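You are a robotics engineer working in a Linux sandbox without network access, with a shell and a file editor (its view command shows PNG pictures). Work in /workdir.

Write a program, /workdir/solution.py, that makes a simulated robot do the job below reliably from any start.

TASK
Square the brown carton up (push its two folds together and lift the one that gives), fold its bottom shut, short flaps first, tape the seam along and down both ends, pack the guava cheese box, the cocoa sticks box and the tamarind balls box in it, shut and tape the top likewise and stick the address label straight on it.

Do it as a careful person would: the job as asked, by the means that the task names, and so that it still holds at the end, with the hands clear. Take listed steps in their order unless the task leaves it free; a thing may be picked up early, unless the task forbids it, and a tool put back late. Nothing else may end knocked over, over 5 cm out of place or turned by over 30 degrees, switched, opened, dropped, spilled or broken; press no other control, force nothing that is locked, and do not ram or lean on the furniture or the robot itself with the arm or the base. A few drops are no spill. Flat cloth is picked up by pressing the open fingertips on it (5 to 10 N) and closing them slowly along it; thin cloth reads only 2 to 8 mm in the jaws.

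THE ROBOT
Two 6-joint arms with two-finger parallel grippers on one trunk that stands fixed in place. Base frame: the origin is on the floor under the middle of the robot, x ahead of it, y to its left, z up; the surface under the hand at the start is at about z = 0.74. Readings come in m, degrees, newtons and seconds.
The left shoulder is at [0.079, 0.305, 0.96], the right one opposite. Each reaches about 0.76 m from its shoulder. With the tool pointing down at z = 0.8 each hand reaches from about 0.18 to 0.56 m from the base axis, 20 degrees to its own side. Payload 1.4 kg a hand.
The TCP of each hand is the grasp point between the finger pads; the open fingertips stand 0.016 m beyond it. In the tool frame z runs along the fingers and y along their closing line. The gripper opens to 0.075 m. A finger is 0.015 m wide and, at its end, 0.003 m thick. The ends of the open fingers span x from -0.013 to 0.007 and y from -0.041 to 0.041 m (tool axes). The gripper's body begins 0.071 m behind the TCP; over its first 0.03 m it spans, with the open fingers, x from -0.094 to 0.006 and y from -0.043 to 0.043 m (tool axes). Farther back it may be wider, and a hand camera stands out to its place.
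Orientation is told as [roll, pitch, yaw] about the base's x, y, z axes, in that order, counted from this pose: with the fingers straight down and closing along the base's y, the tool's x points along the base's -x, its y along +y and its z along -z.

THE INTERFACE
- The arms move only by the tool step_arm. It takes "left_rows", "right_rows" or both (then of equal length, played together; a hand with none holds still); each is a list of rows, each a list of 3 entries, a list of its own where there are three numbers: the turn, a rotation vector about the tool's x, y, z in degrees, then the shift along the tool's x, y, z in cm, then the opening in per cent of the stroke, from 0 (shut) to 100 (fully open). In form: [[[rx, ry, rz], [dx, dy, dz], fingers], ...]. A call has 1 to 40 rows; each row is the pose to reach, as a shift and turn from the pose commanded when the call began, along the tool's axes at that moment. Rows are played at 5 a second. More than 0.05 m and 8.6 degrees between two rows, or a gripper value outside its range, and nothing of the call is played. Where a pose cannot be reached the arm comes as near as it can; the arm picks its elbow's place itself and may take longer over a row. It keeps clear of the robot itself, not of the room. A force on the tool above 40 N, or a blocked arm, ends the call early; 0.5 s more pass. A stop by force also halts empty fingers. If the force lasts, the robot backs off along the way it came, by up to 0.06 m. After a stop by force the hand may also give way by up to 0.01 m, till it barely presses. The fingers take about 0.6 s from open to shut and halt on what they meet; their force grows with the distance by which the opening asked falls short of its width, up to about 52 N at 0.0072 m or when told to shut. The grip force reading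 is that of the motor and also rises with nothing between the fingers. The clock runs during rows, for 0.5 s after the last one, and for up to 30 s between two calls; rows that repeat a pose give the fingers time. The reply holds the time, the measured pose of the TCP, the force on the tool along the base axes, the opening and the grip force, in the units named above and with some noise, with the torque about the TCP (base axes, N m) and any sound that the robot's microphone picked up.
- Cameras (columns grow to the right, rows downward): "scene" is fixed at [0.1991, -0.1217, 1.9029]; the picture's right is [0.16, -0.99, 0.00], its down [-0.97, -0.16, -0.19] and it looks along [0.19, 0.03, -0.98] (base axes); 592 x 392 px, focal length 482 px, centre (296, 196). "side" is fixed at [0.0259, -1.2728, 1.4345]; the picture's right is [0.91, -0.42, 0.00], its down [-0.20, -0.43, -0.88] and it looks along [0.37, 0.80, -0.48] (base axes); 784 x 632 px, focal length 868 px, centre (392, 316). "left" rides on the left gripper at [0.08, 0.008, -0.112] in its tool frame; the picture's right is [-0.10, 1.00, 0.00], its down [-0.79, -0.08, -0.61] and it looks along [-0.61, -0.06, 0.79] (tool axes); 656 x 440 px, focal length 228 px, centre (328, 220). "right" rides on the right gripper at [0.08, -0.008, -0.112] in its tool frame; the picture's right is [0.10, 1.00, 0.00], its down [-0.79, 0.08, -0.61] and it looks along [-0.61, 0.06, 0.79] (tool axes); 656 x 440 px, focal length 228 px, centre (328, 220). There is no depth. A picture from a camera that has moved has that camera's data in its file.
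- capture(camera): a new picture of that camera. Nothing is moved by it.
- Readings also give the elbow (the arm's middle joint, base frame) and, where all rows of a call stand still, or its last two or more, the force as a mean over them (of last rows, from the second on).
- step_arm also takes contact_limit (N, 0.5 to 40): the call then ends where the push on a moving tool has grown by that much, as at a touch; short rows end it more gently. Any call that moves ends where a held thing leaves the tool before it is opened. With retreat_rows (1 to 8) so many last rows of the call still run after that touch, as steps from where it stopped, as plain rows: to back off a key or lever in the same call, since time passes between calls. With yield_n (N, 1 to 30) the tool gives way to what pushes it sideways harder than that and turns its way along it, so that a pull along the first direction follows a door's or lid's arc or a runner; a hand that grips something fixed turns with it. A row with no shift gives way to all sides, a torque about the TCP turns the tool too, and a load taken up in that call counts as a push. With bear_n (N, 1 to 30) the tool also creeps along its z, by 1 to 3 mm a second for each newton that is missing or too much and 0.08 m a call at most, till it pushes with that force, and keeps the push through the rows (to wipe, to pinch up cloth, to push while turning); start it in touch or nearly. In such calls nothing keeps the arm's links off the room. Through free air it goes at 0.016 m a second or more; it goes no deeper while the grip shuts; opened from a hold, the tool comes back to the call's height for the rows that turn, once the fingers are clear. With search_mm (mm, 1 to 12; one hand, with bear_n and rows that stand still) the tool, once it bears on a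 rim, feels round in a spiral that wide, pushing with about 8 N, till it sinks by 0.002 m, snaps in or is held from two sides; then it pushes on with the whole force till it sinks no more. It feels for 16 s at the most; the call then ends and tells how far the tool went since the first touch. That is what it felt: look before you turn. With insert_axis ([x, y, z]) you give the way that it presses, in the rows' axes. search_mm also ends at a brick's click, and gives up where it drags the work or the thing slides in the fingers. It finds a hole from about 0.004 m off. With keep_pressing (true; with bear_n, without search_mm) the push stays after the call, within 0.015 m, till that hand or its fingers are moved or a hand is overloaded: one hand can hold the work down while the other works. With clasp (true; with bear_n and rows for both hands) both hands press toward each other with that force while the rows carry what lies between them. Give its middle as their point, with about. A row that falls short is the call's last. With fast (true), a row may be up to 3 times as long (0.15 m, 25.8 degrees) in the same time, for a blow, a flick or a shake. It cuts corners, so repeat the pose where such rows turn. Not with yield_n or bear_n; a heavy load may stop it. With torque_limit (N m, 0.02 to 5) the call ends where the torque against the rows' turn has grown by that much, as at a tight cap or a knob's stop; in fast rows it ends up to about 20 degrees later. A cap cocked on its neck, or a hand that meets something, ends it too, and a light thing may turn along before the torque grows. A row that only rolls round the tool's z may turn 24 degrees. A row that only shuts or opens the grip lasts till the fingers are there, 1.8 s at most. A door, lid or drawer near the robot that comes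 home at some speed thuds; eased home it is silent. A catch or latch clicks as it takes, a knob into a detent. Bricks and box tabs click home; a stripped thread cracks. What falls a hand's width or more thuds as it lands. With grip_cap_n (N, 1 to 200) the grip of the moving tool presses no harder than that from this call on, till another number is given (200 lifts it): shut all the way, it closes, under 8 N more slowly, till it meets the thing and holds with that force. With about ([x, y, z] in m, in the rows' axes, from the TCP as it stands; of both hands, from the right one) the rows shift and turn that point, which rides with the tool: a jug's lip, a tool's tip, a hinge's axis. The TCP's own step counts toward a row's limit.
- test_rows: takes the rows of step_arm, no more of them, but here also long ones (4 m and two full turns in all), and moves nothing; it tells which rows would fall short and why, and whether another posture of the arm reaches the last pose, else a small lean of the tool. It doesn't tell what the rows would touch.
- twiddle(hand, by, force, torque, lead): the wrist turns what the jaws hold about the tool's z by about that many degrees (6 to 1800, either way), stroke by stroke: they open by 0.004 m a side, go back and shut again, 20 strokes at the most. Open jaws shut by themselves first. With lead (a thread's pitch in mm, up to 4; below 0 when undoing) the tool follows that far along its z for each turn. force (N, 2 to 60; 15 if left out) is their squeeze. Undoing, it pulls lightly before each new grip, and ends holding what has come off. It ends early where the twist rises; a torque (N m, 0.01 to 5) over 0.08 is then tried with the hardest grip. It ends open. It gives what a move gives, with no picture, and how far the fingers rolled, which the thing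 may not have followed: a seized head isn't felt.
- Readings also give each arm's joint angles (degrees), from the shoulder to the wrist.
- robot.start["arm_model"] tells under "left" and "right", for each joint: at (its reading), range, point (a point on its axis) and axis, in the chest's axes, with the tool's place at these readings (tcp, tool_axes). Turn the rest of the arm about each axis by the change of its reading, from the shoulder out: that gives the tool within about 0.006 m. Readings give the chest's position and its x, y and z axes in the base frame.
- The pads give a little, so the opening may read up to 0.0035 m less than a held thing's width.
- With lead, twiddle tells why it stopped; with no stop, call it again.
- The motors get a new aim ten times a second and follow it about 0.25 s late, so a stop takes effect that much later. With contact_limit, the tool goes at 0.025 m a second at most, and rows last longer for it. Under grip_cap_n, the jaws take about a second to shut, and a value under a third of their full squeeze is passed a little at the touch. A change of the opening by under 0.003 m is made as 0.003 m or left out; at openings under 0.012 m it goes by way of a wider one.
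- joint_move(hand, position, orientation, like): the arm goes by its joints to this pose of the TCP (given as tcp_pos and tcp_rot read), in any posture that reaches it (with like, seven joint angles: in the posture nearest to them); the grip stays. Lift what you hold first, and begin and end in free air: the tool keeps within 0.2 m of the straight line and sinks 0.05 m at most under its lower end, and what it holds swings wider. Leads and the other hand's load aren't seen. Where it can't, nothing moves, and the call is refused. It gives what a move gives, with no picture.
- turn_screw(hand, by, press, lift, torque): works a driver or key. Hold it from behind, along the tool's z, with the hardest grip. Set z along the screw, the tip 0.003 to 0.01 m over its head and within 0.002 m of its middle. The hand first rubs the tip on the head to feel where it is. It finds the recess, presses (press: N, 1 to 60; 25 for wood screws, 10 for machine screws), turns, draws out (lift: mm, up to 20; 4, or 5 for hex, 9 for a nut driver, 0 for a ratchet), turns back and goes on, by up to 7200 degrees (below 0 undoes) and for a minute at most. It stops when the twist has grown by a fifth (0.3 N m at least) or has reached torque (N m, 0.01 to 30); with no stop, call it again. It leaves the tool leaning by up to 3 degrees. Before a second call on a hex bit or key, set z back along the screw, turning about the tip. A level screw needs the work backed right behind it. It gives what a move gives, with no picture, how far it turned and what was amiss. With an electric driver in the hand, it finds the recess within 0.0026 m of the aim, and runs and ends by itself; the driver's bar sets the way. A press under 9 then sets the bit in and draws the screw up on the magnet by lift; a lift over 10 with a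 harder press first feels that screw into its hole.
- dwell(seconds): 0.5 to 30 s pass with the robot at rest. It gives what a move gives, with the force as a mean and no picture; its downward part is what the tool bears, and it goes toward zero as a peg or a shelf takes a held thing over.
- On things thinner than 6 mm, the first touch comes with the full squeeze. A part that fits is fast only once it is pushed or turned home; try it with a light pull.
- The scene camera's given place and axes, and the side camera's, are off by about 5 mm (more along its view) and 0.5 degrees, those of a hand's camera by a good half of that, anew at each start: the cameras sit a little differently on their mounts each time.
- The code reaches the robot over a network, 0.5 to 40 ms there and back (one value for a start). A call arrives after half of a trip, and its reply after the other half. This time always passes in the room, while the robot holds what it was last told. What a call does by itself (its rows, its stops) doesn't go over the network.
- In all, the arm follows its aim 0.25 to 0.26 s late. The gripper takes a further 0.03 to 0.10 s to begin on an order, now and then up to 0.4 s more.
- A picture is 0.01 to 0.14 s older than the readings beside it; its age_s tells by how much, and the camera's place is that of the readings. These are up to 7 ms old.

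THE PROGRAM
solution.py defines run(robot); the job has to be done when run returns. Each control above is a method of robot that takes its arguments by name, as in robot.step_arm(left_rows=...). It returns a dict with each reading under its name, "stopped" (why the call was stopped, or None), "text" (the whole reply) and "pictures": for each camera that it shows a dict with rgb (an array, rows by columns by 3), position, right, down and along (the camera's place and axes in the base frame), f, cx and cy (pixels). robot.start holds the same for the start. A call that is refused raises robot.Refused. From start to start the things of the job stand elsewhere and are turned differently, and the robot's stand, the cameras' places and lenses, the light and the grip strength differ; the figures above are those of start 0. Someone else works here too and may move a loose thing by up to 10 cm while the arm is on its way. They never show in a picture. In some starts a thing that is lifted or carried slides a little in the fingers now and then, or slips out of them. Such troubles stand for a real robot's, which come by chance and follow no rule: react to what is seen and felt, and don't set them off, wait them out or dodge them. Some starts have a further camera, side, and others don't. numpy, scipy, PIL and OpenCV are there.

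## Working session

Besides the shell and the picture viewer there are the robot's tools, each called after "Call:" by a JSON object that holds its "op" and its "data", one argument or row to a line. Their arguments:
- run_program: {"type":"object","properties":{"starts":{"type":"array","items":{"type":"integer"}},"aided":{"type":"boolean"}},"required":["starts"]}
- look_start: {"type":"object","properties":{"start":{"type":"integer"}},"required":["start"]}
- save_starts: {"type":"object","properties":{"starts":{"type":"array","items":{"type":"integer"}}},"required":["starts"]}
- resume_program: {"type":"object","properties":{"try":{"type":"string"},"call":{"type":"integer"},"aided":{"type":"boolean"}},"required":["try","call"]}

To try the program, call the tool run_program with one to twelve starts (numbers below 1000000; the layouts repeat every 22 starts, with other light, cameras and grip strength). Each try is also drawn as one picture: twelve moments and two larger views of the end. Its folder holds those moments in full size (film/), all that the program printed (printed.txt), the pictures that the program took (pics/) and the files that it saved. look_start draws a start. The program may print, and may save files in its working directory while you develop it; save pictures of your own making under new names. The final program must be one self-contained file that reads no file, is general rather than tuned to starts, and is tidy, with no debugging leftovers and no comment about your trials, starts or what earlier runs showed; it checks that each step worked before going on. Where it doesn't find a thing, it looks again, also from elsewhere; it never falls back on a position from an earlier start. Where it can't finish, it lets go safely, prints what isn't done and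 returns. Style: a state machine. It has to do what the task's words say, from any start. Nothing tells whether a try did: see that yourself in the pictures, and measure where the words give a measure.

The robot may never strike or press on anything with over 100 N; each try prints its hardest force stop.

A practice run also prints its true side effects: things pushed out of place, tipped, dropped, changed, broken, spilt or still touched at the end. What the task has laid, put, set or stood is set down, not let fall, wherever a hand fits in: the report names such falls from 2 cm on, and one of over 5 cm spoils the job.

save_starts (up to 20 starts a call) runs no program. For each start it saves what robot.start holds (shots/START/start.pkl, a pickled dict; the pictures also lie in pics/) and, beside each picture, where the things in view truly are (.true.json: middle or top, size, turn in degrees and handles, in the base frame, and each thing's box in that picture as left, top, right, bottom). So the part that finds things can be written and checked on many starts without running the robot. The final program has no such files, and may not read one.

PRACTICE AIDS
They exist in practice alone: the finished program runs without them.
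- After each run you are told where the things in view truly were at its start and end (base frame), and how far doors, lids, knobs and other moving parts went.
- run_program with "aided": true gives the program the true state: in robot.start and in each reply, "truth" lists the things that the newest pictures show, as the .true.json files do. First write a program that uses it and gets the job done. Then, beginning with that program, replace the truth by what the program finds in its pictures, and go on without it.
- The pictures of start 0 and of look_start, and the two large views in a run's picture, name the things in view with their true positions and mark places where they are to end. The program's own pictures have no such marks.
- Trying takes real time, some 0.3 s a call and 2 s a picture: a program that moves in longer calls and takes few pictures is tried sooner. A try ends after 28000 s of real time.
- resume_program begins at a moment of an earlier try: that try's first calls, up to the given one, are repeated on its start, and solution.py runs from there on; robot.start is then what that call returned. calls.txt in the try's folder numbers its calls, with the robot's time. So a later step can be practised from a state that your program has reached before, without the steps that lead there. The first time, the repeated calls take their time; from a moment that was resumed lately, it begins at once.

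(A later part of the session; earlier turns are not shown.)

View /workdir/tmp/a.png

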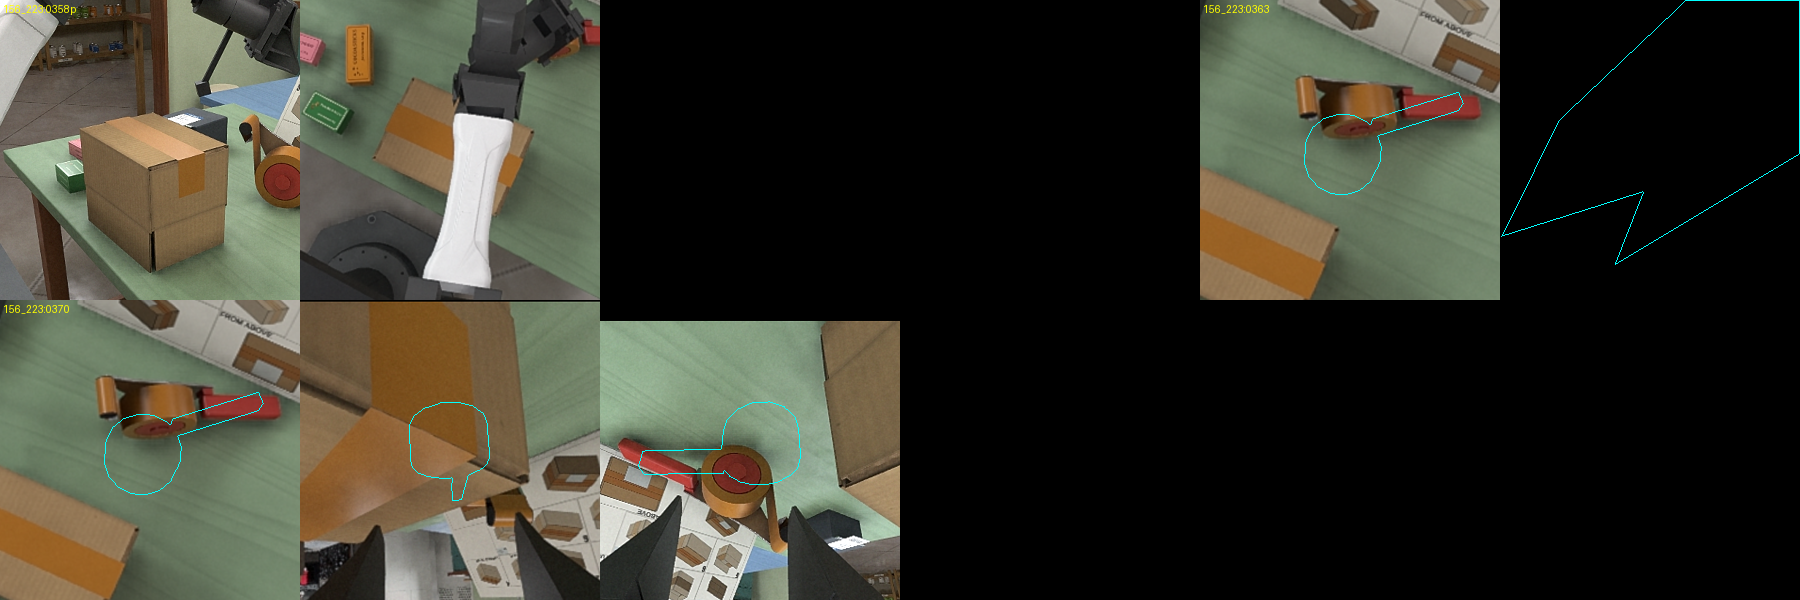

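```bash
cd /workdir && ls && wc -l parts/*.py job.py && cat cfg.json && cat solution.py | head -20
```

```text
D
G
L
M
R
T
__pycache__
_t.py
_t2.py
body.py
build.py
cfg.json
crop.py
dev.py
dry.py
ed.py
exp.py
feas.py
harness.py
job.py
kin.py
lay
layout.py
map.py
mklay.py
mont.py
parts
pics
resurvey.py
rig.py
runs
shots
solution.py
start0
stub.py
syn
tmp
vis.py
   182 parts/a_geometry.py
   167 parts/b_arm.py
   228 parts/c_things.py
   267 parts/d_vision.py
   165 parts/e_world.py
   247 parts/f_rig.py
   492 parts/g_skills.py
   860 parts/h_job.py
  2622 job.py
  5230 total
{"fails":5}
import sys
sys.path.insert(0,'/workdir')
def run(robot):
    import harness
    harness.run(robot)
```

```bash
cd /workdir && sed -n 1,420p parts/h_job.py
```

```text
# ------------------------------------------------------------------------------ the job

class Job(Skills):
    """The states of the job. Each looks at how things stand, and does what is left to do."""

    def __init__(self, robot):
        super().__init__(robot)
        self.bench = self.squaring_place = None
        self.turning_spot = self.zones = None
        self.packed = []

    def run(self, state=0):
        """Go through the states. One that fails is entered again, till its patience is used up."""
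        setbacks = collections.Counter()
        while state < len(STATES) and setbacks[state] < PATIENCE:
            name, step = STATES[state]
            try:
                step(self)
                state += 1
            except Moved:
                setbacks[state] += 1
                if self.right.load:
                    self.recover()
            except (Trouble, ValueError, IndexError) as trouble:
                print(f'While trying to {name}: {trouble}.')
                setbacks[state] += 3
                self.recover()
        self.recover()
        print('Not done: ' + '; '.join(name for name, _ in STATES[state:]) if STATES[state:] else 'Done.')

    # -------------------------------------------------------------------------- getting ready

    def survey(self):
        """Find all things, and calibrate the arms and the cameras on them."""
        rig, world = self.rig, self.world
        self.park(*rig.arms)
        views = [rig.look(rig.scene)]
        world.find_table(views)
        for thing in world.things:
            world.locate(thing, views)
        for arm in rig.arms:
            for pose in self.survey_poses(arm):
                rig.travel(arm, pose)
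                views.append(rig.look(arm))
            self.park(arm)
        fingers = [fingertip_term([view for view in views if view.owner is arm]) for arm in rig.arms]
        if self.carton.on_table or world.locate(self.carton, views):
            for arm in rig.arms:
                world.guess_wrist(arm, views)
            for reaches in ((20, 14, 10, 7, 5), (10, 7, 5)):
                world.calibrate(views, [thing for thing in world.things if thing.on_table], reaches, fingers)
                world.orient_flat_carton(views)
        missing = [thing for thing in world.things if not world.locate(thing, views)]
        if missing or not world.locate_label(views):
            raise Trouble(f'the {(missing + [self.label])[0].name} is not to be seen')
        world.calibrate(views, world.things + [self.label], (6, 4, 3, 2, 2), fingers)
        world.find_table(views)
        self.gun.home = self.gun.x.copy()

    def survey_poses(self, arm, count=10):
        """Poses well above the table, in postures that differ as much as they can."""
        obstacles = self.world.obstacles(floor=TABLE + 0.08)
        sights = [self.carton, self.carton, self.gun if arm is self.right else self.world.feeder]
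        targets = [thing.pose.p for thing in sights if thing.on_table] or [BEST_BENCH]
        poses = (viewpoint(RANDOM.choice(targets), aim(*RANDOM.uniform((-110, 15, -150), (110, 90, 150))),
                           RANDOM.uniform(0.25, 0.42)) for _ in range(4000))
        poses = list(itertools.islice((pose for pose in poses if self.rig.ease(arm, [pose], obstacles) > 25), 60))
        q = np.array([arm.joints(pose) for pose in [arm.goal] + poses])
        distances, chosen, tour = norm(q[:, None] - q), [0], [0]
        for _ in range(count):
            chosen.append(distances[chosen].min(0).argmax())
        while set(chosen) - set(tour):
            tour.append(min(set(chosen) - set(tour), key=lambda k: distances[tour[-1], k]))
        return [poses[k - 1] for k in tour[1:]]

    def lay_out(self):
        """Choose where to square the carton and where to work on it, clear of what has to stay."""
        rig, world, carton = self.rig, self.world, self.carton
        standing = world.obstacles([carton, self.gun, *world.boxes], floor=TABLE - 0.1)
        box = lattice((-0.11, -0.1, 0), (0.11, 0.1, 0.15))
        outside = fold_grip(2).moved((0.02, 0, 0.004))
        swing = [outside, outside.backed(0.04), fold_grip(70), fold_grip(140)]

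        def places(turns, weights=1):
            options = itertools.product(grid(BEST_BENCH - (0.03, 0.04, 0), 0.07, 0.11, 0.01), turns)
            options = sorted(options, key=lambda option: norm(np.r_[(option[0] - BEST_BENCH) * weights, option[1] / 400]))
            return (Pose(spot, rz(BENCH_YAW + turn)) for spot, turn in options)

        def room(place, points):
            return min(1000 * standing.gap(placed(place, points)) - 12, 1000 * world.depth_on_top(place.p) - 90)

        def squaring_ease(place):
            return least(lambda: room(place, lattice((-0.235, -0.125, 0), (0.25, 0.125, 0.07))),
                         lambda: self.fold_stop(place, standing)[1] - 4,
                         lambda: rig.ease(self.right, [place @ pose for pose in swing], standing, 0),
                         lambda: 1000 * world.depth_on_top(place @ outside.p) - 20,
                         lambda: self.plan_haul(Carton.made_up(place, Carton.FRONT), [None], [self.bench], standing)[1])

        self.bench = choose(places([0], (3, 1, 1)), lambda place: min(room(place, box), 1000 * place.p[0] - 390),
                            'find room to work')
        self.squaring_place = choose(places([-3, -7, -11, -15, -19]), squaring_ease, 'find room to square the carton')
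        goal = self.flat_goal.p
        self.turning_spot = choose(
            by_distance(grid(goal, 0.14, 0.14, 0.02), goal),
            lambda spot: min(min(1000 * standing.gap(placed(pose, FLAT_SHEET)), 1000 * world.depth_on_top(pose.p) - 60)
                             for pose in self.sliding_path(spot)[1:]), 'turn the flat carton', 25)
        self.zones = [self.bench @ block((-0.2, -0.16, 0), (0.25, 0.4, 0.2)),
                      self.squaring_place @ block((-0.18, -0.15, 0), (0.28, 0.15, 0.2))]
        hand = self.right.balls(self.right.joints(self.squaring_place @ outside), 0)[12:]
        self.zones += [block(ball[:3] - ball[3] - 0.006, ball[:3] + ball[3] + 0.006) for ball in hand]

    @property
    def flat_goal(self):
        return self.squaring_place @ Pose((Carton.WIDTH / 2, 0, 0))

    def sliding_path(self, spot):
        """The flat carton's poses on its way: to a spot, round on it, and on to its goal."""
        start, goal = self.carton.pose, self.flat_goal
        corners = [start, Pose(spot, start.R), Pose(spot, goal.R), goal]
        if norm(start.turn_to(goal)) < 10:
            corners = [start, goal]
        return [start] + [a.toward(b, share) for a, b in zip(corners, corners[1:]) for share in np.linspace(0.2, 1, 5)]

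    def make_room(self):
        self.keep_clear([pose @ block((-0.21, -0.155, 0), (0.21, 0.155, 0.1))
                         for pose in self.sliding_path(self.turning_spot)[1:]], 0.005)

    def keep_clear(self, more_zones=(), gun_overlap=0.03):
        """Move the boxes and the tape gun from where the carton or the hands have to go."""
        gun, zones = self.gun, [self.bench @ END_ROOM, *self.zones, *more_zones]
        self.take_stock()
        for box in 2 * sorted(self.world.boxes, key=lambda box: box.x[0]):
            if box.on_table and Solids(zones).gap(placed(box.pose, box.balls)) < -0.008:
                self.set_aside(box, zones)
        if Solids(zones[1:]).gap(placed(gun.pose, gun.balls)) < -gun_overlap:
            self.move_gun(zones[1:])

    def gun_places(self, pose, zones):
        """Free places for the tape gun near a pose; first those from which it can be taken up."""
        places = self.free_places(self.gun, zones, grid(pose.p, 0.14, 0.2, 0.02), pose.yaw + np.arange(0, 66, 5),
                                  margin=0.015, depth=-0.04)
        return sorted(places, key=lambda place: (-(min(self.gun_ease(place), 9) // 3),
                                                 norm(np.r_[place.p - pose.p, pose.turn_to(place) / 600])))

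    def move_gun(self, zones):
        gun = self.gun
        if not self.slide_gun(self.gun_places(gun.pose, zones)):
            self.drag_out(gun, gun.CORE.mean((0, 1)),
                          lambda place: any(self.gun_ease(place, grip) > 8 for grip in gun.SLIDING_GRIPS))
        raise Moved('the tape gun has been slid aside')

    def slide_carton(self):
        """Slide and turn the flat carton, stroke by stroke, to where it is to be squared."""
        for _ in range(16):
            turn = self.carton.pose.turn_to(self.flat_goal)[2]
            spot, tolerance = (self.turning_spot, 0.04) if abs(turn) > 6 else (self.flat_goal.p, 0.012)
            if norm(self.carton.pose.p - spot) > tolerance:
                self.drag_carton(spot)
            elif abs(turn) > 6:
                self.nudge(turn)
            else:
                return
        raise Trouble('the flat carton does not come to its place')

    def drag_carton(self, spot):
        """Drag the flat carton under two fingertips to a spot."""
        rig, carton, arm = self.rig, self.carton, self.right
        obstacles = self.world.obstacles(but=[carton])

        def way(shift):
            middle = arm.upright((carton.pose.p + spot) / 2 + (shift, 0, 0.009))
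            return [middle.moved(half * (spot - carton.pose.p)) for half in (-0.5, 0.5)]

        shift = choose((0, -0.03, 0.03, -0.06, 0.06, -0.09, 0.09), lambda shift: rig.ease(arm, way(shift), obstacles),
                       'drag the carton')
        carton.shear(2)
        self.drag(carton, arm, lambda: way(shift), FULL_OPENING, 6)

    def nudge(self, turn):
        """Turn the flat carton by a part of an angle, pushing at its edge next to a corner."""
        rig, carton = self.rig, self.carton
        obstacles, standing = (self.world.obstacles([carton], floor) for floor in (TABLE - 0.01, TABLE - 0.1))

        def stroke(arm, point, inward, angle):
            pivot = Pose(np.cross(UP, inward) * 0.11 ** 2 / np.cross(point, inward)[2])
            places = [carton.pose @ pivot.turned(rz(share * angle)) @ pivot.inverse() for share in np.linspace(0, 1, 5)]
            tips = [places[0] @ (point - 0.028 * inward)] + [place @ (point - 0.002 * inward) for place in places]
            return places, [arm.upright(tip + 0.002 * UP) for tip in tips]

        def ease(option):
            places, way = stroke(*option)
            return min(rig.ease(option[0], way + [way[0].raised(HOVER), way[-1].raised(HOVER)], obstacles, 0),
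                       1000 * self.world.depth_on_top(places[-1].p) - 50,
                       *[1000 * standing.gap(placed(place, FLAT_SHEET)) for place in places[1:]])

        sense = np.sign(turn)
        pushes = [(arm, end * np.array(point), end * np.array(inward)) for arm in rig.arms[::-1] for end in (1, -1)
                  for point, inward in (((0.145, -0.122 * sense, 0), (0, sense, 0)),
                                        ((0.177, 0.095 * sense, 0), (-1, 0, 0)))]
        pushes.sort(key=lambda push: norm(stroke(*push, 20 * sense)[0][-1].p - self.turning_spot))
        option = choose([(*push, sense * min(abs(turn), most)) for most in (35, 20, 10) for push in pushes],
                        ease, 'turn the flat carton', 12)
        arm = option[0]
        self.park(rig.other(arm))
        self.approach(carton, {arm: stroke(*option)[1][0].raised(HOVER)}, 0)
        places, way = stroke(*option)
        self.close_in({arm: [way[0].raised(0.012)] + way})
        rig.move(arm, way[-1].raised(HOVER))
        carton.put(places[-1])
        self.find(carton, arm)

    # -------------------------------------------------------------------------- the carton

    def square(self):
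        """Open the carton, and bend it as far past square as it then springs back."""
        carton = self.carton
        self.keep_clear()
        for jaws in (0.005, 0.008, 0.003) * 3:
            if carton.handled:
                self.measure_corner()
                if carton.corner < SQUARE:
                    self.bring_back()
            if carton.corner >= SQUARE:
                return
            if carton.corner < NEARLY_FLAT:
                self.slide_carton()
            self.push_folds(jaws if carton.corner < NEARLY_FLAT else 0.022)
        raise Trouble('the carton does not stay square')

    def bring_back(self):
        """Bring the lying carton back to where it is squared; one that has hardly opened is pressed flat."""
        carton, left = self.carton, self.left
        way = (carton.base.inverse() @ self.squaring_place.p)[0]
        if carton.corner < NEARLY_FLAT:
            self.drag_carton(self.flat_goal.p)
        elif way > 0.03:
            stop = self.stop_fold({}, 0).moved(way * carton.base.R[:, 0])
            self.rig.move(left, stop, stop.backed(0.05), speed=0.05)
            carton.put(carton.pose @ Pose((way, 0, 0)))
            self.look_over()

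    def stop_fold(self, other_hand, jaws):
        """Set the left fingertips down behind the fold, while the other hand may wait at a pose."""
        carton, left = self.carton, self.left
        stop = self.fold_stop(carton.base, self.world.obstacles([carton], TABLE - 0.1))[0]
        if not stop:
            raise Trouble('the left hand does not reach the fold')
        self.approach(carton, {left: (carton.base @ stop).backed(0.01).raised(0.04), **other_hand},
                      {left: 0, self.right: jaws})
        self.touch_down(left, carton.base @ stop)
        return carton.base @ stop

    def fold_stop(self, base, obstacles):
        """The left hand's pose behind the fold that stays on the table, in the base's frame; and its ease."""
        stops = [tip_at((-Carton.LENGTH / 2 - 0.007, 0, 0.0015), aim(azimuth, 55, -90)) for azimuth in (0, 8, 16, 24)]
        return best_of(stops, lambda stop: self.rig.ease(self.left, [base @ stop], obstacles, 0), 12)

    def push_folds(self, jaws, bend=137):
        """Push the two folds together, lift the one that gives and swing it over to an angle.

        The flat carton gives only to a push between its two layers: the lower finger slides on the
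        table, and the jaws stand so far open that the upper one meets that gap. A fold that has
        risen already is taken between the two fingertips.
        """
        rig, carton, left, right = self.rig, self.carton, self.left, self.right
        start = carton.corner
        flat = start < NEARLY_FLAT

        def fold(corner):
            return carton.base @ fold_grip(corner).moved((0, 0, 0.003) if flat else (-0.006, 0, 0.002))

        def pushed(corner, effort):
            push, down = (effort * np.interp(corner, FOLD_FORCES[0], forces) for forces in FOLD_FORCES[1:])
            return {left: stop.pressing(0.9 * push * outward - 6 * UP),
                    right: fold(corner).pressing(-push * outward - down * UP)}

        def swing(first, last, arms=rig.arms, effort=1):
            corners = np.linspace(first, last, 8)
            rig.move_together({arm: [pushed(corner, effort)[arm] for corner in corners] for arm in arms}, 0.04)
            return norm(left.pose @ TIP - right.pose @ TIP)

        def gives():
            edge = carton.base @ fold_grip(2)
            edge = edge.raised(self.touch_down(right, edge.moved(0.014 * outward)) - 0.002)
            rig.move_together({left: [stop.pressing(5 * outward - 5 * UP)],
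                               right: [edge.pressing(-6 * outward - 3 * UP)]}, 0.03)
            span = swing(2, 2, effort=0.6)
            swing(10, 15, effort=1.15)
            return span - swing(20, 45) > 0.012

        def give_up(corner):
            rig.move(right, *map(fold, np.linspace(corner, 12, 8)), fold(12).moved(0.045 * outward), speed=0.05)
            rig.move_together({arm: [arm.goal.raised(0), arm.goal.backed(0.02).raised(0.02)] for arm in rig.arms})

        stop = self.stop_fold({right: fold(start).backed(0.05)}, jaws)
        outward, carton.handled = carton.base.R[:, 0], True
        if not flat:
            self.close_in({right: [fold(start).backed(0.025), fold(start)]})
        elif not gives():
            return give_up(45)
        swing(45 if flat else start, 94)
        if right.lag[2] > 0.007:
            return give_up(94)
        rig.move(left, stop, stop.backed(0.02))
        carton.shear(94)
        self.park(left)
        swing(94, 112, [right])
        if right.lag[2] > 0.007:
            return give_up(112)
        swing(112, bend, [right])
        rig.call('dwell', seconds=CREASING_TIME)
        rig.move(right, *[fold(corner).pressing(-down * UP) for corner, down in np.linspace((bend, 4), (92, 0), 6)],
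                 fold(88).backed(0.06), speed=0.06)
        carton.shear(88)

    def measure_corner(self):
        """See at what angle the walls of the lying carton have come to rest."""
        rig, world, carton = self.rig, self.world, self.carton
        for arm in rig.arms:
            self.face(arm, carton.base.p + 0.07 * UP)
        views = [rig.look(owner) for owner in (rig.scene, *rig.arms)]
        evidence, believed = world.evidence(carton, views), carton.x

        def match(corner):
            carton.x = believed.copy()
            carton.shear(corner)
            carton.sigma[3] = 15
            world.locate(carton, views)
            world.fit_shape(views)
            return outline_match(evidence) - 0.4

        corner = best_of((carton.corner, *range(92, 0, -15)), match, 0.25)[0]
        if corner is None:
            carton.x, carton.handled = believed, True
            raise Trouble('the carton cannot be made out')
        match(corner)

    def carry(self, beds, places):
        """Carry the carton by a flap to one of these places, to lie on one of these walls or to stand."""
        rig, carton = self.rig, self.carton
        plan = self.plan_haul(carton, beds, places)[0]
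        if not plan:
            raise Trouble('there is no way to carry the carton')
        place, lift, haul = plan
        arm, after, body = haul.arm, haul.pinch.carton.at(place), carton.middle.inverse() @ haul.start
        helper = rig.other(arm)
        self.park(helper)
        self.approach(carton, {arm: haul.way_in()[0]}, Pinch.JAWS)
        haul.start = carton.middle @ body
        ready, taken = haul.way_in()[1:]
        if haul.pinch.by_end:
            self.wedge_in(arm, ready, taken)
        else:
            self.close_in({arm: [ready, taken]})
        self.pinch(arm)
        self.unbrace(helper)
        rig.move(arm, *[frame @ haul.pinch.pose for frame in haul.flight(after.middle, lift)])
        down, clear = haul.way_out(after.middle)
        rig.move(arm, down, speed=0.04)
        carton.x, carton.bed = after.x, after.bed
        if haul.pinch.by_end:
            self.brace(helper, [down, clear])
        rig.grip(arm, 0.014 if haul.pinch.by_end else Pinch.JAWS)
        rig.move(arm, clear)
        self.unbrace(helper)
        if carton.bed is None:
            carton.name_sides(BENCH_YAW)
        self.look_over()

    def centre(self, slack=0.025):
        """Set the standing carton on the bench, unless it stands there."""
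        carton = self.carton
        if carton.pose.is_near(self.bench, slack, 250 * slack):
            return
        self.keep_clear()
        if carton.filled or carton.upper.max() > 30:
            self.slide_clasped()
        else:
            self.carry([None], [self.bench, self.bench.turned(rz(180))])
        if not carton.pose.is_near(self.bench, 0.025, 6):
            raise Moved('the carton is not on the bench yet')

    def slide_clasped(self):
        """Clasp the standing carton by its end walls between the fingertips, and slide it to the bench."""
        rig, carton = self.rig, self.carton
        obstacles, force = self.world.obstacles([carton]), 4 + 3 * carton.filled

        def way(arm, swing, dip, roll):
            inward = np.array([arm.side, 0, 0])
            point = carton.stance().p - (carton.LENGTH / 2 + carton.CARD / 2) * inward
            touch = tip_at(point, aim(90 - arm.side * (90 - swing), dip, roll))
            places = [carton.pose.toward(self.bench, share) for share in np.linspace(0, 1, 5)]
            return ([places[0] @ touch.moved(-gap * inward) for gap in (0.04, 0.025, 0)]
                    + [(place @ touch).pressing(force * place.R @ inward) for place in places]
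                    + [places[-1] @ touch.moved(-gap * inward) for gap in (0, 0.04)])

        holds = {arm: choose(itertools.product((10, 25, 40, -5), (40, 52, 30, 62), (0, 180, 90, -90)),
                             lambda hold: rig.ease(arm, way(arm, *hold), obstacles, 0), 'clasp the carton', 12)
                 for arm in rig.arms}
        self.approach(carton, {arm: way(arm, *hold)[0] for arm, hold in holds.items()}, 0)
        self.close_in({arm: way(arm, *hold)[1:] for arm, hold in holds.items()}, 0.03)
        carton.put(self.bench)
        self.look_over()

    def tumble(self, *beds):
        """Give the carton a quarter turn, on to one of these walls or to stand."""
        turns = sorted(range(0, 360, 15), key=lambda turn: abs(nearest(turn, 0)))
        self.carry(beds, [self.bench @ Pose((0, -back, 0), rz(turn)) for back in (0, 0.03, 0.06) for turn in turns])

    def push_into_reach(self):
        """Push the lying carton away along an arc, till a hand has room to take its upper flap."""
        rig, carton, arm = self.rig, self.carton, self.right
        obstacles = self.world.obstacles([carton], TABLE - 0.1)

        def places(length, radius):
            pivot = Pose((radius, 0, 0))
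            return [carton.pose @ pivot.turned(rz(-math.degrees(arc / radius))) @ pivot.inverse()
                    for arc in np.linspace(0, length, 5)]

        def way(length, radius):
```

```bash
cd /workdir && sed -n 420,860p parts/h_job.py
```

```text
        def way(length, radius):
            fingers = tip_at((-0.1 ** 2 / radius, -0.135, 0.132), aim(90, 88))
            return [carton.pose @ fingers.moved((0, -0.02, 0))] + [place @ fingers for place in places(length, radius)]

        def ease(arc):
            return least(lambda: min(1000 * obstacles.gap(placed(place, carton.balls)) for place in places(*arc)[2:]) - 5,
                         lambda: rig.ease(arm, way(*arc), obstacles),
                         lambda: self.plan_haul(carton.at(places(*arc)[-2]), [None], [self.bench])[1])

        arc = choose(itertools.product((0.02, 0.035, 0.05, 0.07, 0.1), (0.2, 0.13, 0.4, 2)), ease, 'get at the carton', 5)
        self.park(self.left)
        self.approach(carton, {arm: way(*arc)[0].raised(0.035)}, FULL_OPENING)
        poses = way(*arc)
        self.close_in({arm: poses + [poses[-2].raised(0.03)]})
        carton.put(places(*arc)[-1])
        self.look_over()

    def stand_up(self):
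        carton = self.carton
        self.keep_clear()
        if carton.bed == carton.FRONT and self.plan_haul(carton, [None], [self.bench])[1] < 2:
            self.push_into_reach()
            raise Moved('the carton has been pushed into reach')
        if carton.bed is not None:
            self.tumble(None)
        self.centre(0.012)

    def lay_on_end(self):
        self.keep_clear()
        if self.carton.bed is None:
            self.centre()
            self.tumble(Carton.LEFT, Carton.RIGHT)

    # -------------------------------------------------------------------------- the flaps

    def fold_flaps(self):
        """Fold the short flaps in, and the long ones over them till they hold them down."""
        carton = self.carton
        self.keep_clear()
        if carton.upper[::2].min() < 60 or self.measure_long_flaps().max() < 12:
            carton.upper[::2] = np.minimum(carton.upper[::2], 45)
            self.centre()
            self.fold_short_flaps()
        self.fold_long_flaps()
        if self.measure_long_flaps().min() < 33:
            raise Trouble('the flaps do not stay folded')

    def measure_long_flaps(self):
        """See at what angles the long flaps have come to rest."""
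        carton, views = self.carton, self.look_over()
        evidence = self.world.evidence(carton, views)

        def fits(k, angle):
            carton.upper[k] = angle
            return outline_match(evidence)

        for k in (carton.FRONT, carton.BACK) * 2:
            carton.upper[k] = max(range(0, 49, 4), key=functools.partial(fits, k))
        self.world.fit_shape(views)
        return carton.upper[1::2]

    def fold_short_flaps(self):
        """Push both short flaps in at once, and lay the right hand's slanted edge across both."""
        rig, carton, left, right = self.rig, self.carton, self.left, self.right

        def push(arm, angle):
            flap = carton.flap(1 - arm.side, angle)
            axes = carton.pose.R @ (aim(10, 36) if arm is left else aim(180, 52, 180))
            pose = tip_at(flap @ (-0.006, 0, 0.052), axes)
            return pose.pressing(np.interp(angle, (0, 10, 100), (0, 2, 4.5)) * flap.R[:, 0])

        self.approach(carton, {arm: push(arm, -35) for arm in rig.arms}, 0)
        self.close_in({arm: [push(arm, angle) for angle in (-15, 0, 10, 24)] for arm in rig.arms}, 0.015)
        rig.move_together({arm: [push(arm, angle) for angle in np.linspace(32, 94 - 4 * arm.side, 8)]
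                           for arm in rig.arms}, 0.04)
        across = tip_at(carton.rim @ (-0.05, -0.021, 0.001), right.goal.R)
        rig.move(right, right.goal.raised(0.04), across.raised(0.06), across.raised(0.04),
                 across.pressing(-4 * UP, SLANT), speed=0.07)
        rig.move_together({left: [push(left, 70)], right: [across.pressing(-9 * UP, (TIP + SLANT) / 2)]}, 0.04)
        rig.move(left, left.goal.backed(0.07))
        carton.upper[::2] = 88

    def fold_long_flaps(self):
        """Fold the long flaps flat, and let them spring back.

        A push slides the carton unless the other hand holds it. So the left hand takes the far flap
        by its end and turns it halfway, the right pushes the near one down, and the left opens
        and bears down on both.
        """
        rig, carton, left, right = self.rig, self.carton, self.left, self.right
        obstacles, first = self.world.obstacles(but=[carton]), carton.upper[carton.BACK]
        first *= first > 8

        def hold(dip, angle, turn=0, jaws=carton.CARD):
            axes = carton.flap(carton.BACK, angle - turn).R @ rx(270 - dip - turn / 6) @ rz(90)
            return tip_at(carton.flap(carton.BACK, angle) @ (-0.002, -0.08, 0.047), axes, FINGER_EDGE + (0, jaws / 2, 0))

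        def bearing(angle, *rest, pull=0):
            pose, (down, lever) = hold(dip, angle, *rest), (np.interp(angle, CREASE[0], row) for row in CREASE[1:])
            return pose.pressing(carton.pose.R @ (0, -pull, -down),
                                 pose.inverse() @ carton.flap(carton.BACK, 90) @ (0, -0.07, lever))

        def push(azimuth, angle, force=0):
            flap = carton.flap(carton.FRONT, angle)
            pose = tip_at(flap @ (-0.003, 0.015, 0.054), carton.pose.R @ aim(azimuth, 55), (0.004, 0, 0.016))
            return pose.pressing(force * flap.R[:, 0])

        def ease(dip):
            turns = ((first, 0), (20, 0), (40, 0), (60, 0), (58, 18), (64, 32), (78, 62), (90, 90))
            return rig.ease(left, [hold(dip, first).backed(0.055)] + [hold(dip, *turn) for turn in turns],
                            obstacles, FLAP_JAWS)

        dip = choose(range(8, 39, 3), ease, 'take the far flap', 2)
        azimuth = choose((150, 135, 165, 120), lambda azimuth: rig.ease(right, [push(azimuth, -30), push(azimuth, 90)],
                                                                        obstacles, 0), 'push the near flap')
        rig.travel(left, hold(dip, first).backed(0.055), FLAP_JAWS)
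        planned = carton.pose
        self.find(carton, left)
        if not carton.pose.is_near(planned, 0.03, 15):
            raise Trouble('the carton has slipped away')
        self.close_in({left: [hold(dip, first).backed(0.04), hold(dip, first)]})
        self.pinch(left)
        rig.move(left, *map(bearing, np.linspace(first, 40, 8)), speed=0.04)
        if right.goal.wrench.any():
            rig.move(right, right.goal.raised(0.02), right.goal.raised(0.1))
        rig.move(left, bearing(50), bearing(60), speed=0.04)
        carton.upper[carton.BACK] = 60
        rig.travel(right, push(azimuth, -30), 0)
        self.close_in({right: [push(azimuth, -15), push(azimuth, 0), push(azimuth, 10, 3)]}, 0.03)
        force = 5
        for angle in (17, 24, 31, 39, 47, 56, 65, 74, 83, 92, 92):
            rig.move_together({left: [bearing(np.clip(90 - angle, 50, 60), pull=0.7 * force * cos_sin(angle)[0])],
                               right: [push(azimuth, angle, force)]}, 0.04)
            force += np.clip(200 * (right.lag - left.lag) @ carton.flap(carton.FRONT, angle).R[:, 0], -1.5, 1.5) + 0.3
        left.jaws = carton.CARD
        rig.move(left, bearing(52, 4, FLAP_JAWS / 2, pull=1.5), bearing(58, 18, FLAP_JAWS, pull=2.5),
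                 speed=0.02, jaws=FLAP_JAWS)
        rig.move(left, *[bearing(angle, turn, FLAP_JAWS, pull=pull)
                         for angle, turn, pull in np.linspace((64, 32, 2.5), (92, 92, 1), 4)], speed=0.04)
        rig.move_together({left: [hold(dip + (92 - angle) / 6, angle, angle, FLAP_JAWS) for angle in (75, 60, 45)],
                           right: [push(azimuth, angle) for angle in (75, 60, 45)]}, 0.04)
        rig.move_together({arm: [arm.goal.backed(0.04).raised(0.03)] for arm in rig.arms})
        carton.upper[1::2] = 43

    # -------------------------------------------------------------------------- the tape

    def tape(self):
        """Tape the seam in one strip: up the right wall, along the top and down the left wall."""
        rig, carton, left, right = self.rig, self.carton, self.left, self.right
        self.centre()
        self.take_gun()
        strip = Strip(rig, carton)
        rig.move(right, right.goal.raised(HOVER))

        def flatten(height):
            return tip_at(carton.rim @ (-0.07, 0, height), carton.pose.R @ aim(0, 32), FINGER_EDGE)

        rig.travel(right, strip.gun_at(strip.UP_WALL[0] + (0.05, 0, 0)))
        self.approach(carton, {left: flatten(0.06).backed(0.07)}, 0.07)
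        if strip.seat.follow() > 8:
            raise Moved('the tape gun has turned in the jaws')
        self.close_in({left: [flatten(0.065), flatten(0.04)]})
        rig.move(left, flatten(0.025).pressing(-8 * UP), flatten(0.002).pressing(-21 * UP), speed=0.04, jaws=0.03)
        rig.move(right, strip.gun_at(strip.UP_WALL[0] + (0.015, 0, 0)))
        strip.roll(strip.UP_WALL, 2)
        strip.round_corner(strip.UP_WALL, strip.FIRST_HALF)
        strip.roll(strip.FIRST_HALF, 8)
        rig.move(left, flatten(0.002), flatten(0.04))
        carton.upper[:] = 90
        self.park(left)
        strip.roll(strip.SECOND_HALF, 14)
        strip.round_corner(strip.SECOND_HALF, strip.down_wall)
        self.brace(left, [right.goal] + [strip.gun_at(place, strip.PUSH) for place in strip.down_wall],
                   offsets=(-0.01, -0.04, -0.07, 0.04))
        strip.roll(strip.down_wall, 17)
        rig.move(right, strip.gun_at(strip.down_wall[1] - (0.015, 0, 0)))
        self.unbrace(left)
        strip.cut()

    def take_gun(self):
        self.put_gun_down()
        if self.gun_ease(self.gun.pose) < 3:
            self.move_gun(self.zones[:1])
        self.take(self.right, self.gun, Gun.GRIP)

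    def put_gun_down(self):
        if self.right.load:
            self.put_down(self.right, self.gun.pose)
        if self.gun.handled:
            self.find(self.gun, self.right)

    def put_gun_back(self):
        """Slide the tape gun to where it lay at first; from too far off it is carried there."""
        gun, right = self.gun, self.right
        self.put_gun_down()
        home = Pose((*gun.home[:2], TABLE), rz(gun.home[2]))
        if gun.pose.is_near(home, 0.025, 12):
            return
        places = [home.toward(gun.pose, share) for share in (0, 0.1, 0.2)]
        if not (gun.pose.is_near(home, 0.26, 75) and self.slide_gun(places)):
            nearby = self.gun_places(home, self.carton.bulk())[0]
            if gun.pose.is_near(nearby, 0.04, 20):
                print('The tape gun lies as near its place as the hand can bring it.')
                return
            self.take_gun()
            self.rig.move(right, right.goal.raised(0.03))
            self.put_down(right, nearby)
        raise Moved('the tape gun has been moved back')

    # -------------------------------------------------------------------------- the boxes

    def packing_grip(self, box, place, obstacles):
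        """The grip by which the right hand can take a box from a place to pack it; and its ease."""
        return best_of(map(box.end_grip, (0, 180)), lambda grip: self.rig.ease(
            self.right, column(place @ grip), obstacles, box.jaws))

    def set_aside(self, box, zones):
        """Move a box to a free place; if it can be done, to one well inside the table from which it can be packed.

        A hand that reaches none leaves the box halfway for the other.
        """
        standing = self.carton if self.carton.bed is None else Carton.made_up(self.bench, None)
        obstacles = self.world.obstacles([box, self.carton], also=[standing])
        spots, yaws = by_distance(grid((0.35, 0.0), 0.2, 0.46, 0.02), HANDOVER), range(-90, 270, 30)
        places = list(self.free_places(box, zones, spots, yaws))
        handy = (place for place in places if self.packing_grip(box, place, obstacles)[1] >= 8)
        tight = self.free_places(box, zones, spots, yaws, margin=0.022, depth=0.018)
        halfway = self.free_places(box, [self.world.leaflet], spots[norm(spots - box.pose.p) > 0.1], yaws, depth=0.04)

        def risk(place):
            return np.digitize(self.world.depth_on_top(place @ box.parts).min(), (0.04, 0.03, 0.02))

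        self.carry_box(box, sorted(itertools.islice(handy, 300), key=risk), sorted(places, key=risk), tight, halfway)

    def pack(self):
        """Put the handiest box in the carton: the first two at its ends, the third between them."""
        rig, world, carton, arm = self.rig, self.world, self.carton, self.right
        if any(self.note_if_packed(box) for box in world.boxes if box.on_table and box.handled):
            return
        self.take_stock()
        end = (1, -1, 0)[len(self.packed)]
        grips = {box: self.packing_grip(box, box.pose, world.obstacles([box]))
                 for box in world.boxes if box not in self.packed}
        box = min(grips, key=lambda box: (grips[box][1] < 2) * norm(box.pose.p - HANDOVER))
        grip, ease = grips[box]

        def way(last_lean):
            near, far = 0.036 * end, (0.0805 - box.size[1] / 2) * end
            return [tip_at(carton.rim @ (x, -0.034, z), carton.pose.R @ ry(-6 * end) @ aim(90, 90 - lean))
                    for x, z, lean in ((near, 0.125, 12), (near, 0.1, 10), (near, -0.007, 5), (far, -0.04, last_lean),
                                       (far, -0.06, last_lean))]

        if ease < 2:
            self.set_aside(box, carton.bulk())
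            raise Moved(f'the {box.name} has been brought within reach')
        self.park(self.left)
        self.take(arm, box, grip, BOX_GRIP)
        rig.move(arm, arm.goal.raised(HOVER))
        lean = choose((0, 3, 6), lambda lean: min(map(arm.slack, way(lean))), 'reach into the carton', 3)
        self.approach(carton, {arm: way(lean)[0]}, 0)
        poses = way(lean)
        self.close_in({arm: poses[1:]})
        arm.load, box.on_table = None, True
        rig.grip(arm, box.size[1] + 0.01)
        rig.move(arm, *poses[-2::-1])
        if not self.note_if_packed(box):
            raise Trouble(f'the {box.name} is not to be seen in the carton')

    def note_if_packed(self, box):
        """Look into the carton for a box, from one place after another."""
        def views():
            yield self.rig.look(self.right)
            self.park(self.right)
            yield self.rig.look(self.rig.scene)
            self.face(self.right, self.carton.rim.p, (75, 65), (0.3, 0.26))
            yield self.rig.look(self.right)

        if any(self.world.shows_packed(box, view) for view in views()):
            box.on_table, self.carton.filled = False, True
            self.packed.append(box)
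        return box in self.packed

    # -------------------------------------------------------------------------- the label

    def take_label(self):
        """Pinch the label's free end and peel it off; first drag the carton aside if it is in the way.

        A label that has been peeled off before, and is not on the carton, clings to a finger.
        """
        rig, world, carton, label, arm = self.rig, self.world, self.carton, self.label, self.left
        aside = self.bench.R[:, 0]

        def way_in(tilt, grip):
            pose = label.pose @ label.stance @ label.tipped(tilt, -0.015) @ grip
            return [pose.backed(0.04), pose.backed(0.03), pose.backed(label.FREE * (cos_sin(tilt)[0] - 1)), pose]

        def jaws(tilt):
            return 0.02 + 2 * label.FREE * cos_sin(tilt)[1]

        def way_out(pose):
            return [pose.backed(0.03).raised(0.03), pose.backed(0.03).raised(0.07)]

        def ease(option):
            (shift, tilt), slant, roll = option
            moved, grip = carton.at(carton.pose.moved(shift * aside)), label.grip(slant, roll)
            obstacles, standing = world.obstacles([label, carton], also=[moved]), world.obstacles([carton], TABLE - 0.1)
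            return (1 if shift else 2.5) * least(
                lambda: rig.ease(arm, way_in(tilt, grip), obstacles, jaws(tilt)),
                lambda: min(map(arm.slack, way_out(way_in(tilt, grip)[-1]))),
                lambda: rig.ease(arm, [moved.rim @ LABEL_PLACE @ LABEL_LAYING @ grip], obstacles, 0.015),
                lambda: 1000 * standing.gap(placed(moved.pose, moved.balls)) + 50 * (not shift))

        def drag():
            first = self.right.upright(carton.rim @ (0.03, 0, 0))
            return [first, first.moved((shift + 0.01) * aside)]

        plans = sorted(itertools.product((0, 0.05, 0.1, 0.14), (18, 26, 34, 42)), key=lambda plan: plan[1] + 80 * plan[0])
        self.park(self.right)
        self.face(arm, world.feeder.pose @ label.SEAT @ label.stance.p, distances=(0.22, 0.28))
        if not world.locate_label(self.find(world.feeder, arm)):
            if not label.handled:
                raise Trouble('the label is not on its feeder')
            rig.grip(arm, 0)
            arm.load = label
            return
        (shift, tilt), slant, roll = choose(itertools.product(plans, (0, 10, -10, 20, -20, 30), (-90, 90)),
                                            ease, 'take the label', 7)
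        if shift:
            self.drag(carton, self.right, drag, BRACE_JAWS, 9)
            raise Moved('the carton has been dragged aside')
        grip = label.grip(slant, roll)
        ready, *way, taken = way_in(tilt, grip)
        self.approach(world.feeder, {arm: ready}, jaws(tilt))
        self.close_in({arm: way}, 0.03)
        rig.move(arm, taken, speed=0.006, jaws=0.014)
        rig.grip(arm, 0)
        arm.load, arm.grip, label.on_table, label.handled = label, grip, False, True
        rig.move(arm, *way_out(taken), speed=0.04)

    def lay_label(self):
        """Fetch the label, lay its far end on the carton, hold it there and let go."""
        rig, world, carton, left, right = self.rig, self.world, self.carton, self.left, self.right
        if not left.load:
            if self.label.handled and world.see_label(carton.rim @ LABEL_PLACE, self.look_over()):
                return
            self.take_label()
        self.approach(carton, {left: (carton.rim @ LABEL_PLACE @ LABEL_LAYING @ left.grip).raised(0.04),
                               right: self.dab(0.03, 0)[0].raised(HOVER)}, 0)
        held = self.see_label(left.pose @ left.grip.inverse())
        if not held:
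            self.face(right, left.pose.p)
            held = self.see_label(left.pose @ left.grip.inverse())
            rig.travel(right, self.dab(0.03, 0)[0].raised(HOVER), 0)
        if not held:
            left.load = None
            raise Trouble('the label is not in the hand')
        pose = carton.rim @ LABEL_PLACE @ LABEL_LAYING @ held.inverse() @ left.pose
        self.close_in({left: [pose.raised(0.025), pose]}, 0.03)
        self.close_in({right: self.dab(0.03, 0)}, 0.03)
        left.load = None
        rig.grip(left, 0.015)
        rig.move(left, pose.backed(0.05), speed=0.04)
        if not self.see_label(carton.rim @ LABEL_PLACE):
            rig.grip(left, 0)
            left.load = self.label
            raise Trouble('the label has not stayed on the carton')

    def see_label(self, expected):
        return self.world.see_label(expected, [self.rig.look(owner) for owner in (self.right, self.rig.scene)])

    def dab(self, x, y):
        """The right hand's way down on to a point of the label."""
        pose = self.right.upright(self.carton.rim @ LABEL_PLACE @ (x, y, 0))
        return [pose.raised(0.012), pose.raised(-0.002).pressing(-8 * UP)]

    def press_label(self):
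        rig, carton, arm = self.rig, self.carton, self.right
        self.park(self.left)
        rig.move(arm, arm.goal.raised(0.04))
        self.approach(carton, {arm: self.dab(0.03, 0)[0].raised(0.03)}, 0)
        for spot in itertools.product((0.03, 0, -0.03), (0, 0.02, -0.02)):
            rig.move(arm, arm.goal.raised(0.015), *self.dab(*spot), speed=0.04)
        rig.move(arm, arm.goal.raised(HOVER))
        seen = self.see_label(carton.rim @ LABEL_PLACE)
        if not seen or not seen.is_near(carton.rim @ LABEL_PLACE, 0.02, 8):
            raise Trouble('the label is not seen straight on the carton')

    def look_over(self):
        for arm in self.rig.arms:
            self.face(arm, self.carton.rim.p)
        views = self.find(self.carton, *self.rig.arms)
        self.world.fit_shape(views)
        return views


PATIENCE = 18
CREASING_TIME = 8
NEARLY_FLAT, SQUARE = 10, 87
BEST_BENCH = np.array([0.425, -0.11, TABLE])
BENCH_YAW = -90
END_ROOM = block((0, -0.15, 0), (0.33, 0.15, 0.2))
SLANT = np.array([-0.094, 0, -0.05])
FINGER_EDGE = np.array([0.007, 0, 0.016])
FLAP_JAWS = 0.04
CREASE = ((0, 10, 48, 90), (0, 1.5, 7.5, 12), (0.07, 0.07, 0.037, 0.047))
LABEL_PLACE = Pose((0, -0.035, Carton.CARD / 2))
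LABEL_LAYING = Label.tipped(21, 0.035)
HANDOVER = np.array([0.33, 0.09, TABLE])
FLAT_SHEET = lattice((-0.178, -0.122, 0), (0.178, 0.122, 0))
FOLD_FORCES = ((2, 15, 30, 45, 65, 94, 115, 137), (15, 15, 12, 8, 6, 3.5, 0.5, 0), (0, 1, 2, 3, 5, 10, 9, 9))


def fold_grip(corner):
    """The pose that pushes at the free fold, in the frame of the wall on the table."""
    c, s = cos_sin(corner)
    return tip_at((Carton.LENGTH / 2 + Carton.WIDTH * c, 0, Carton.WIDTH * s - 0.0034), aim(180, 45, 90))


STATES = [('survey the table', Job.survey),
          ('lay out the work', Job.lay_out),
          ('make room', Job.make_room),
          ('slide the flat carton into reach', Job.slide_carton),
          ('square the carton up', Job.square),
          ('stand it on its top', Job.stand_up),
          ('fold the bottom shut', Job.fold_flaps),
          ('tape the bottom', Job.tape),
          ('put the tape gun down', Job.put_gun_down),
          ('lay the carton on its end', Job.lay_on_end),
          ('stand it on its bottom', Job.stand_up),
          ('pack the first box', Job.pack),
          ('pack the second box', Job.pack),
          ('pack the third box', Job.pack),
          ('fold the top shut', Job.fold_flaps),
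          ('tape the top', Job.tape),
          ('put the tape gun back', Job.put_gun_back),
          ('lay the label on', Job.lay_label),
          ('press the label down', Job.press_label)]


def run(robot):
    Job(robot).run()
```

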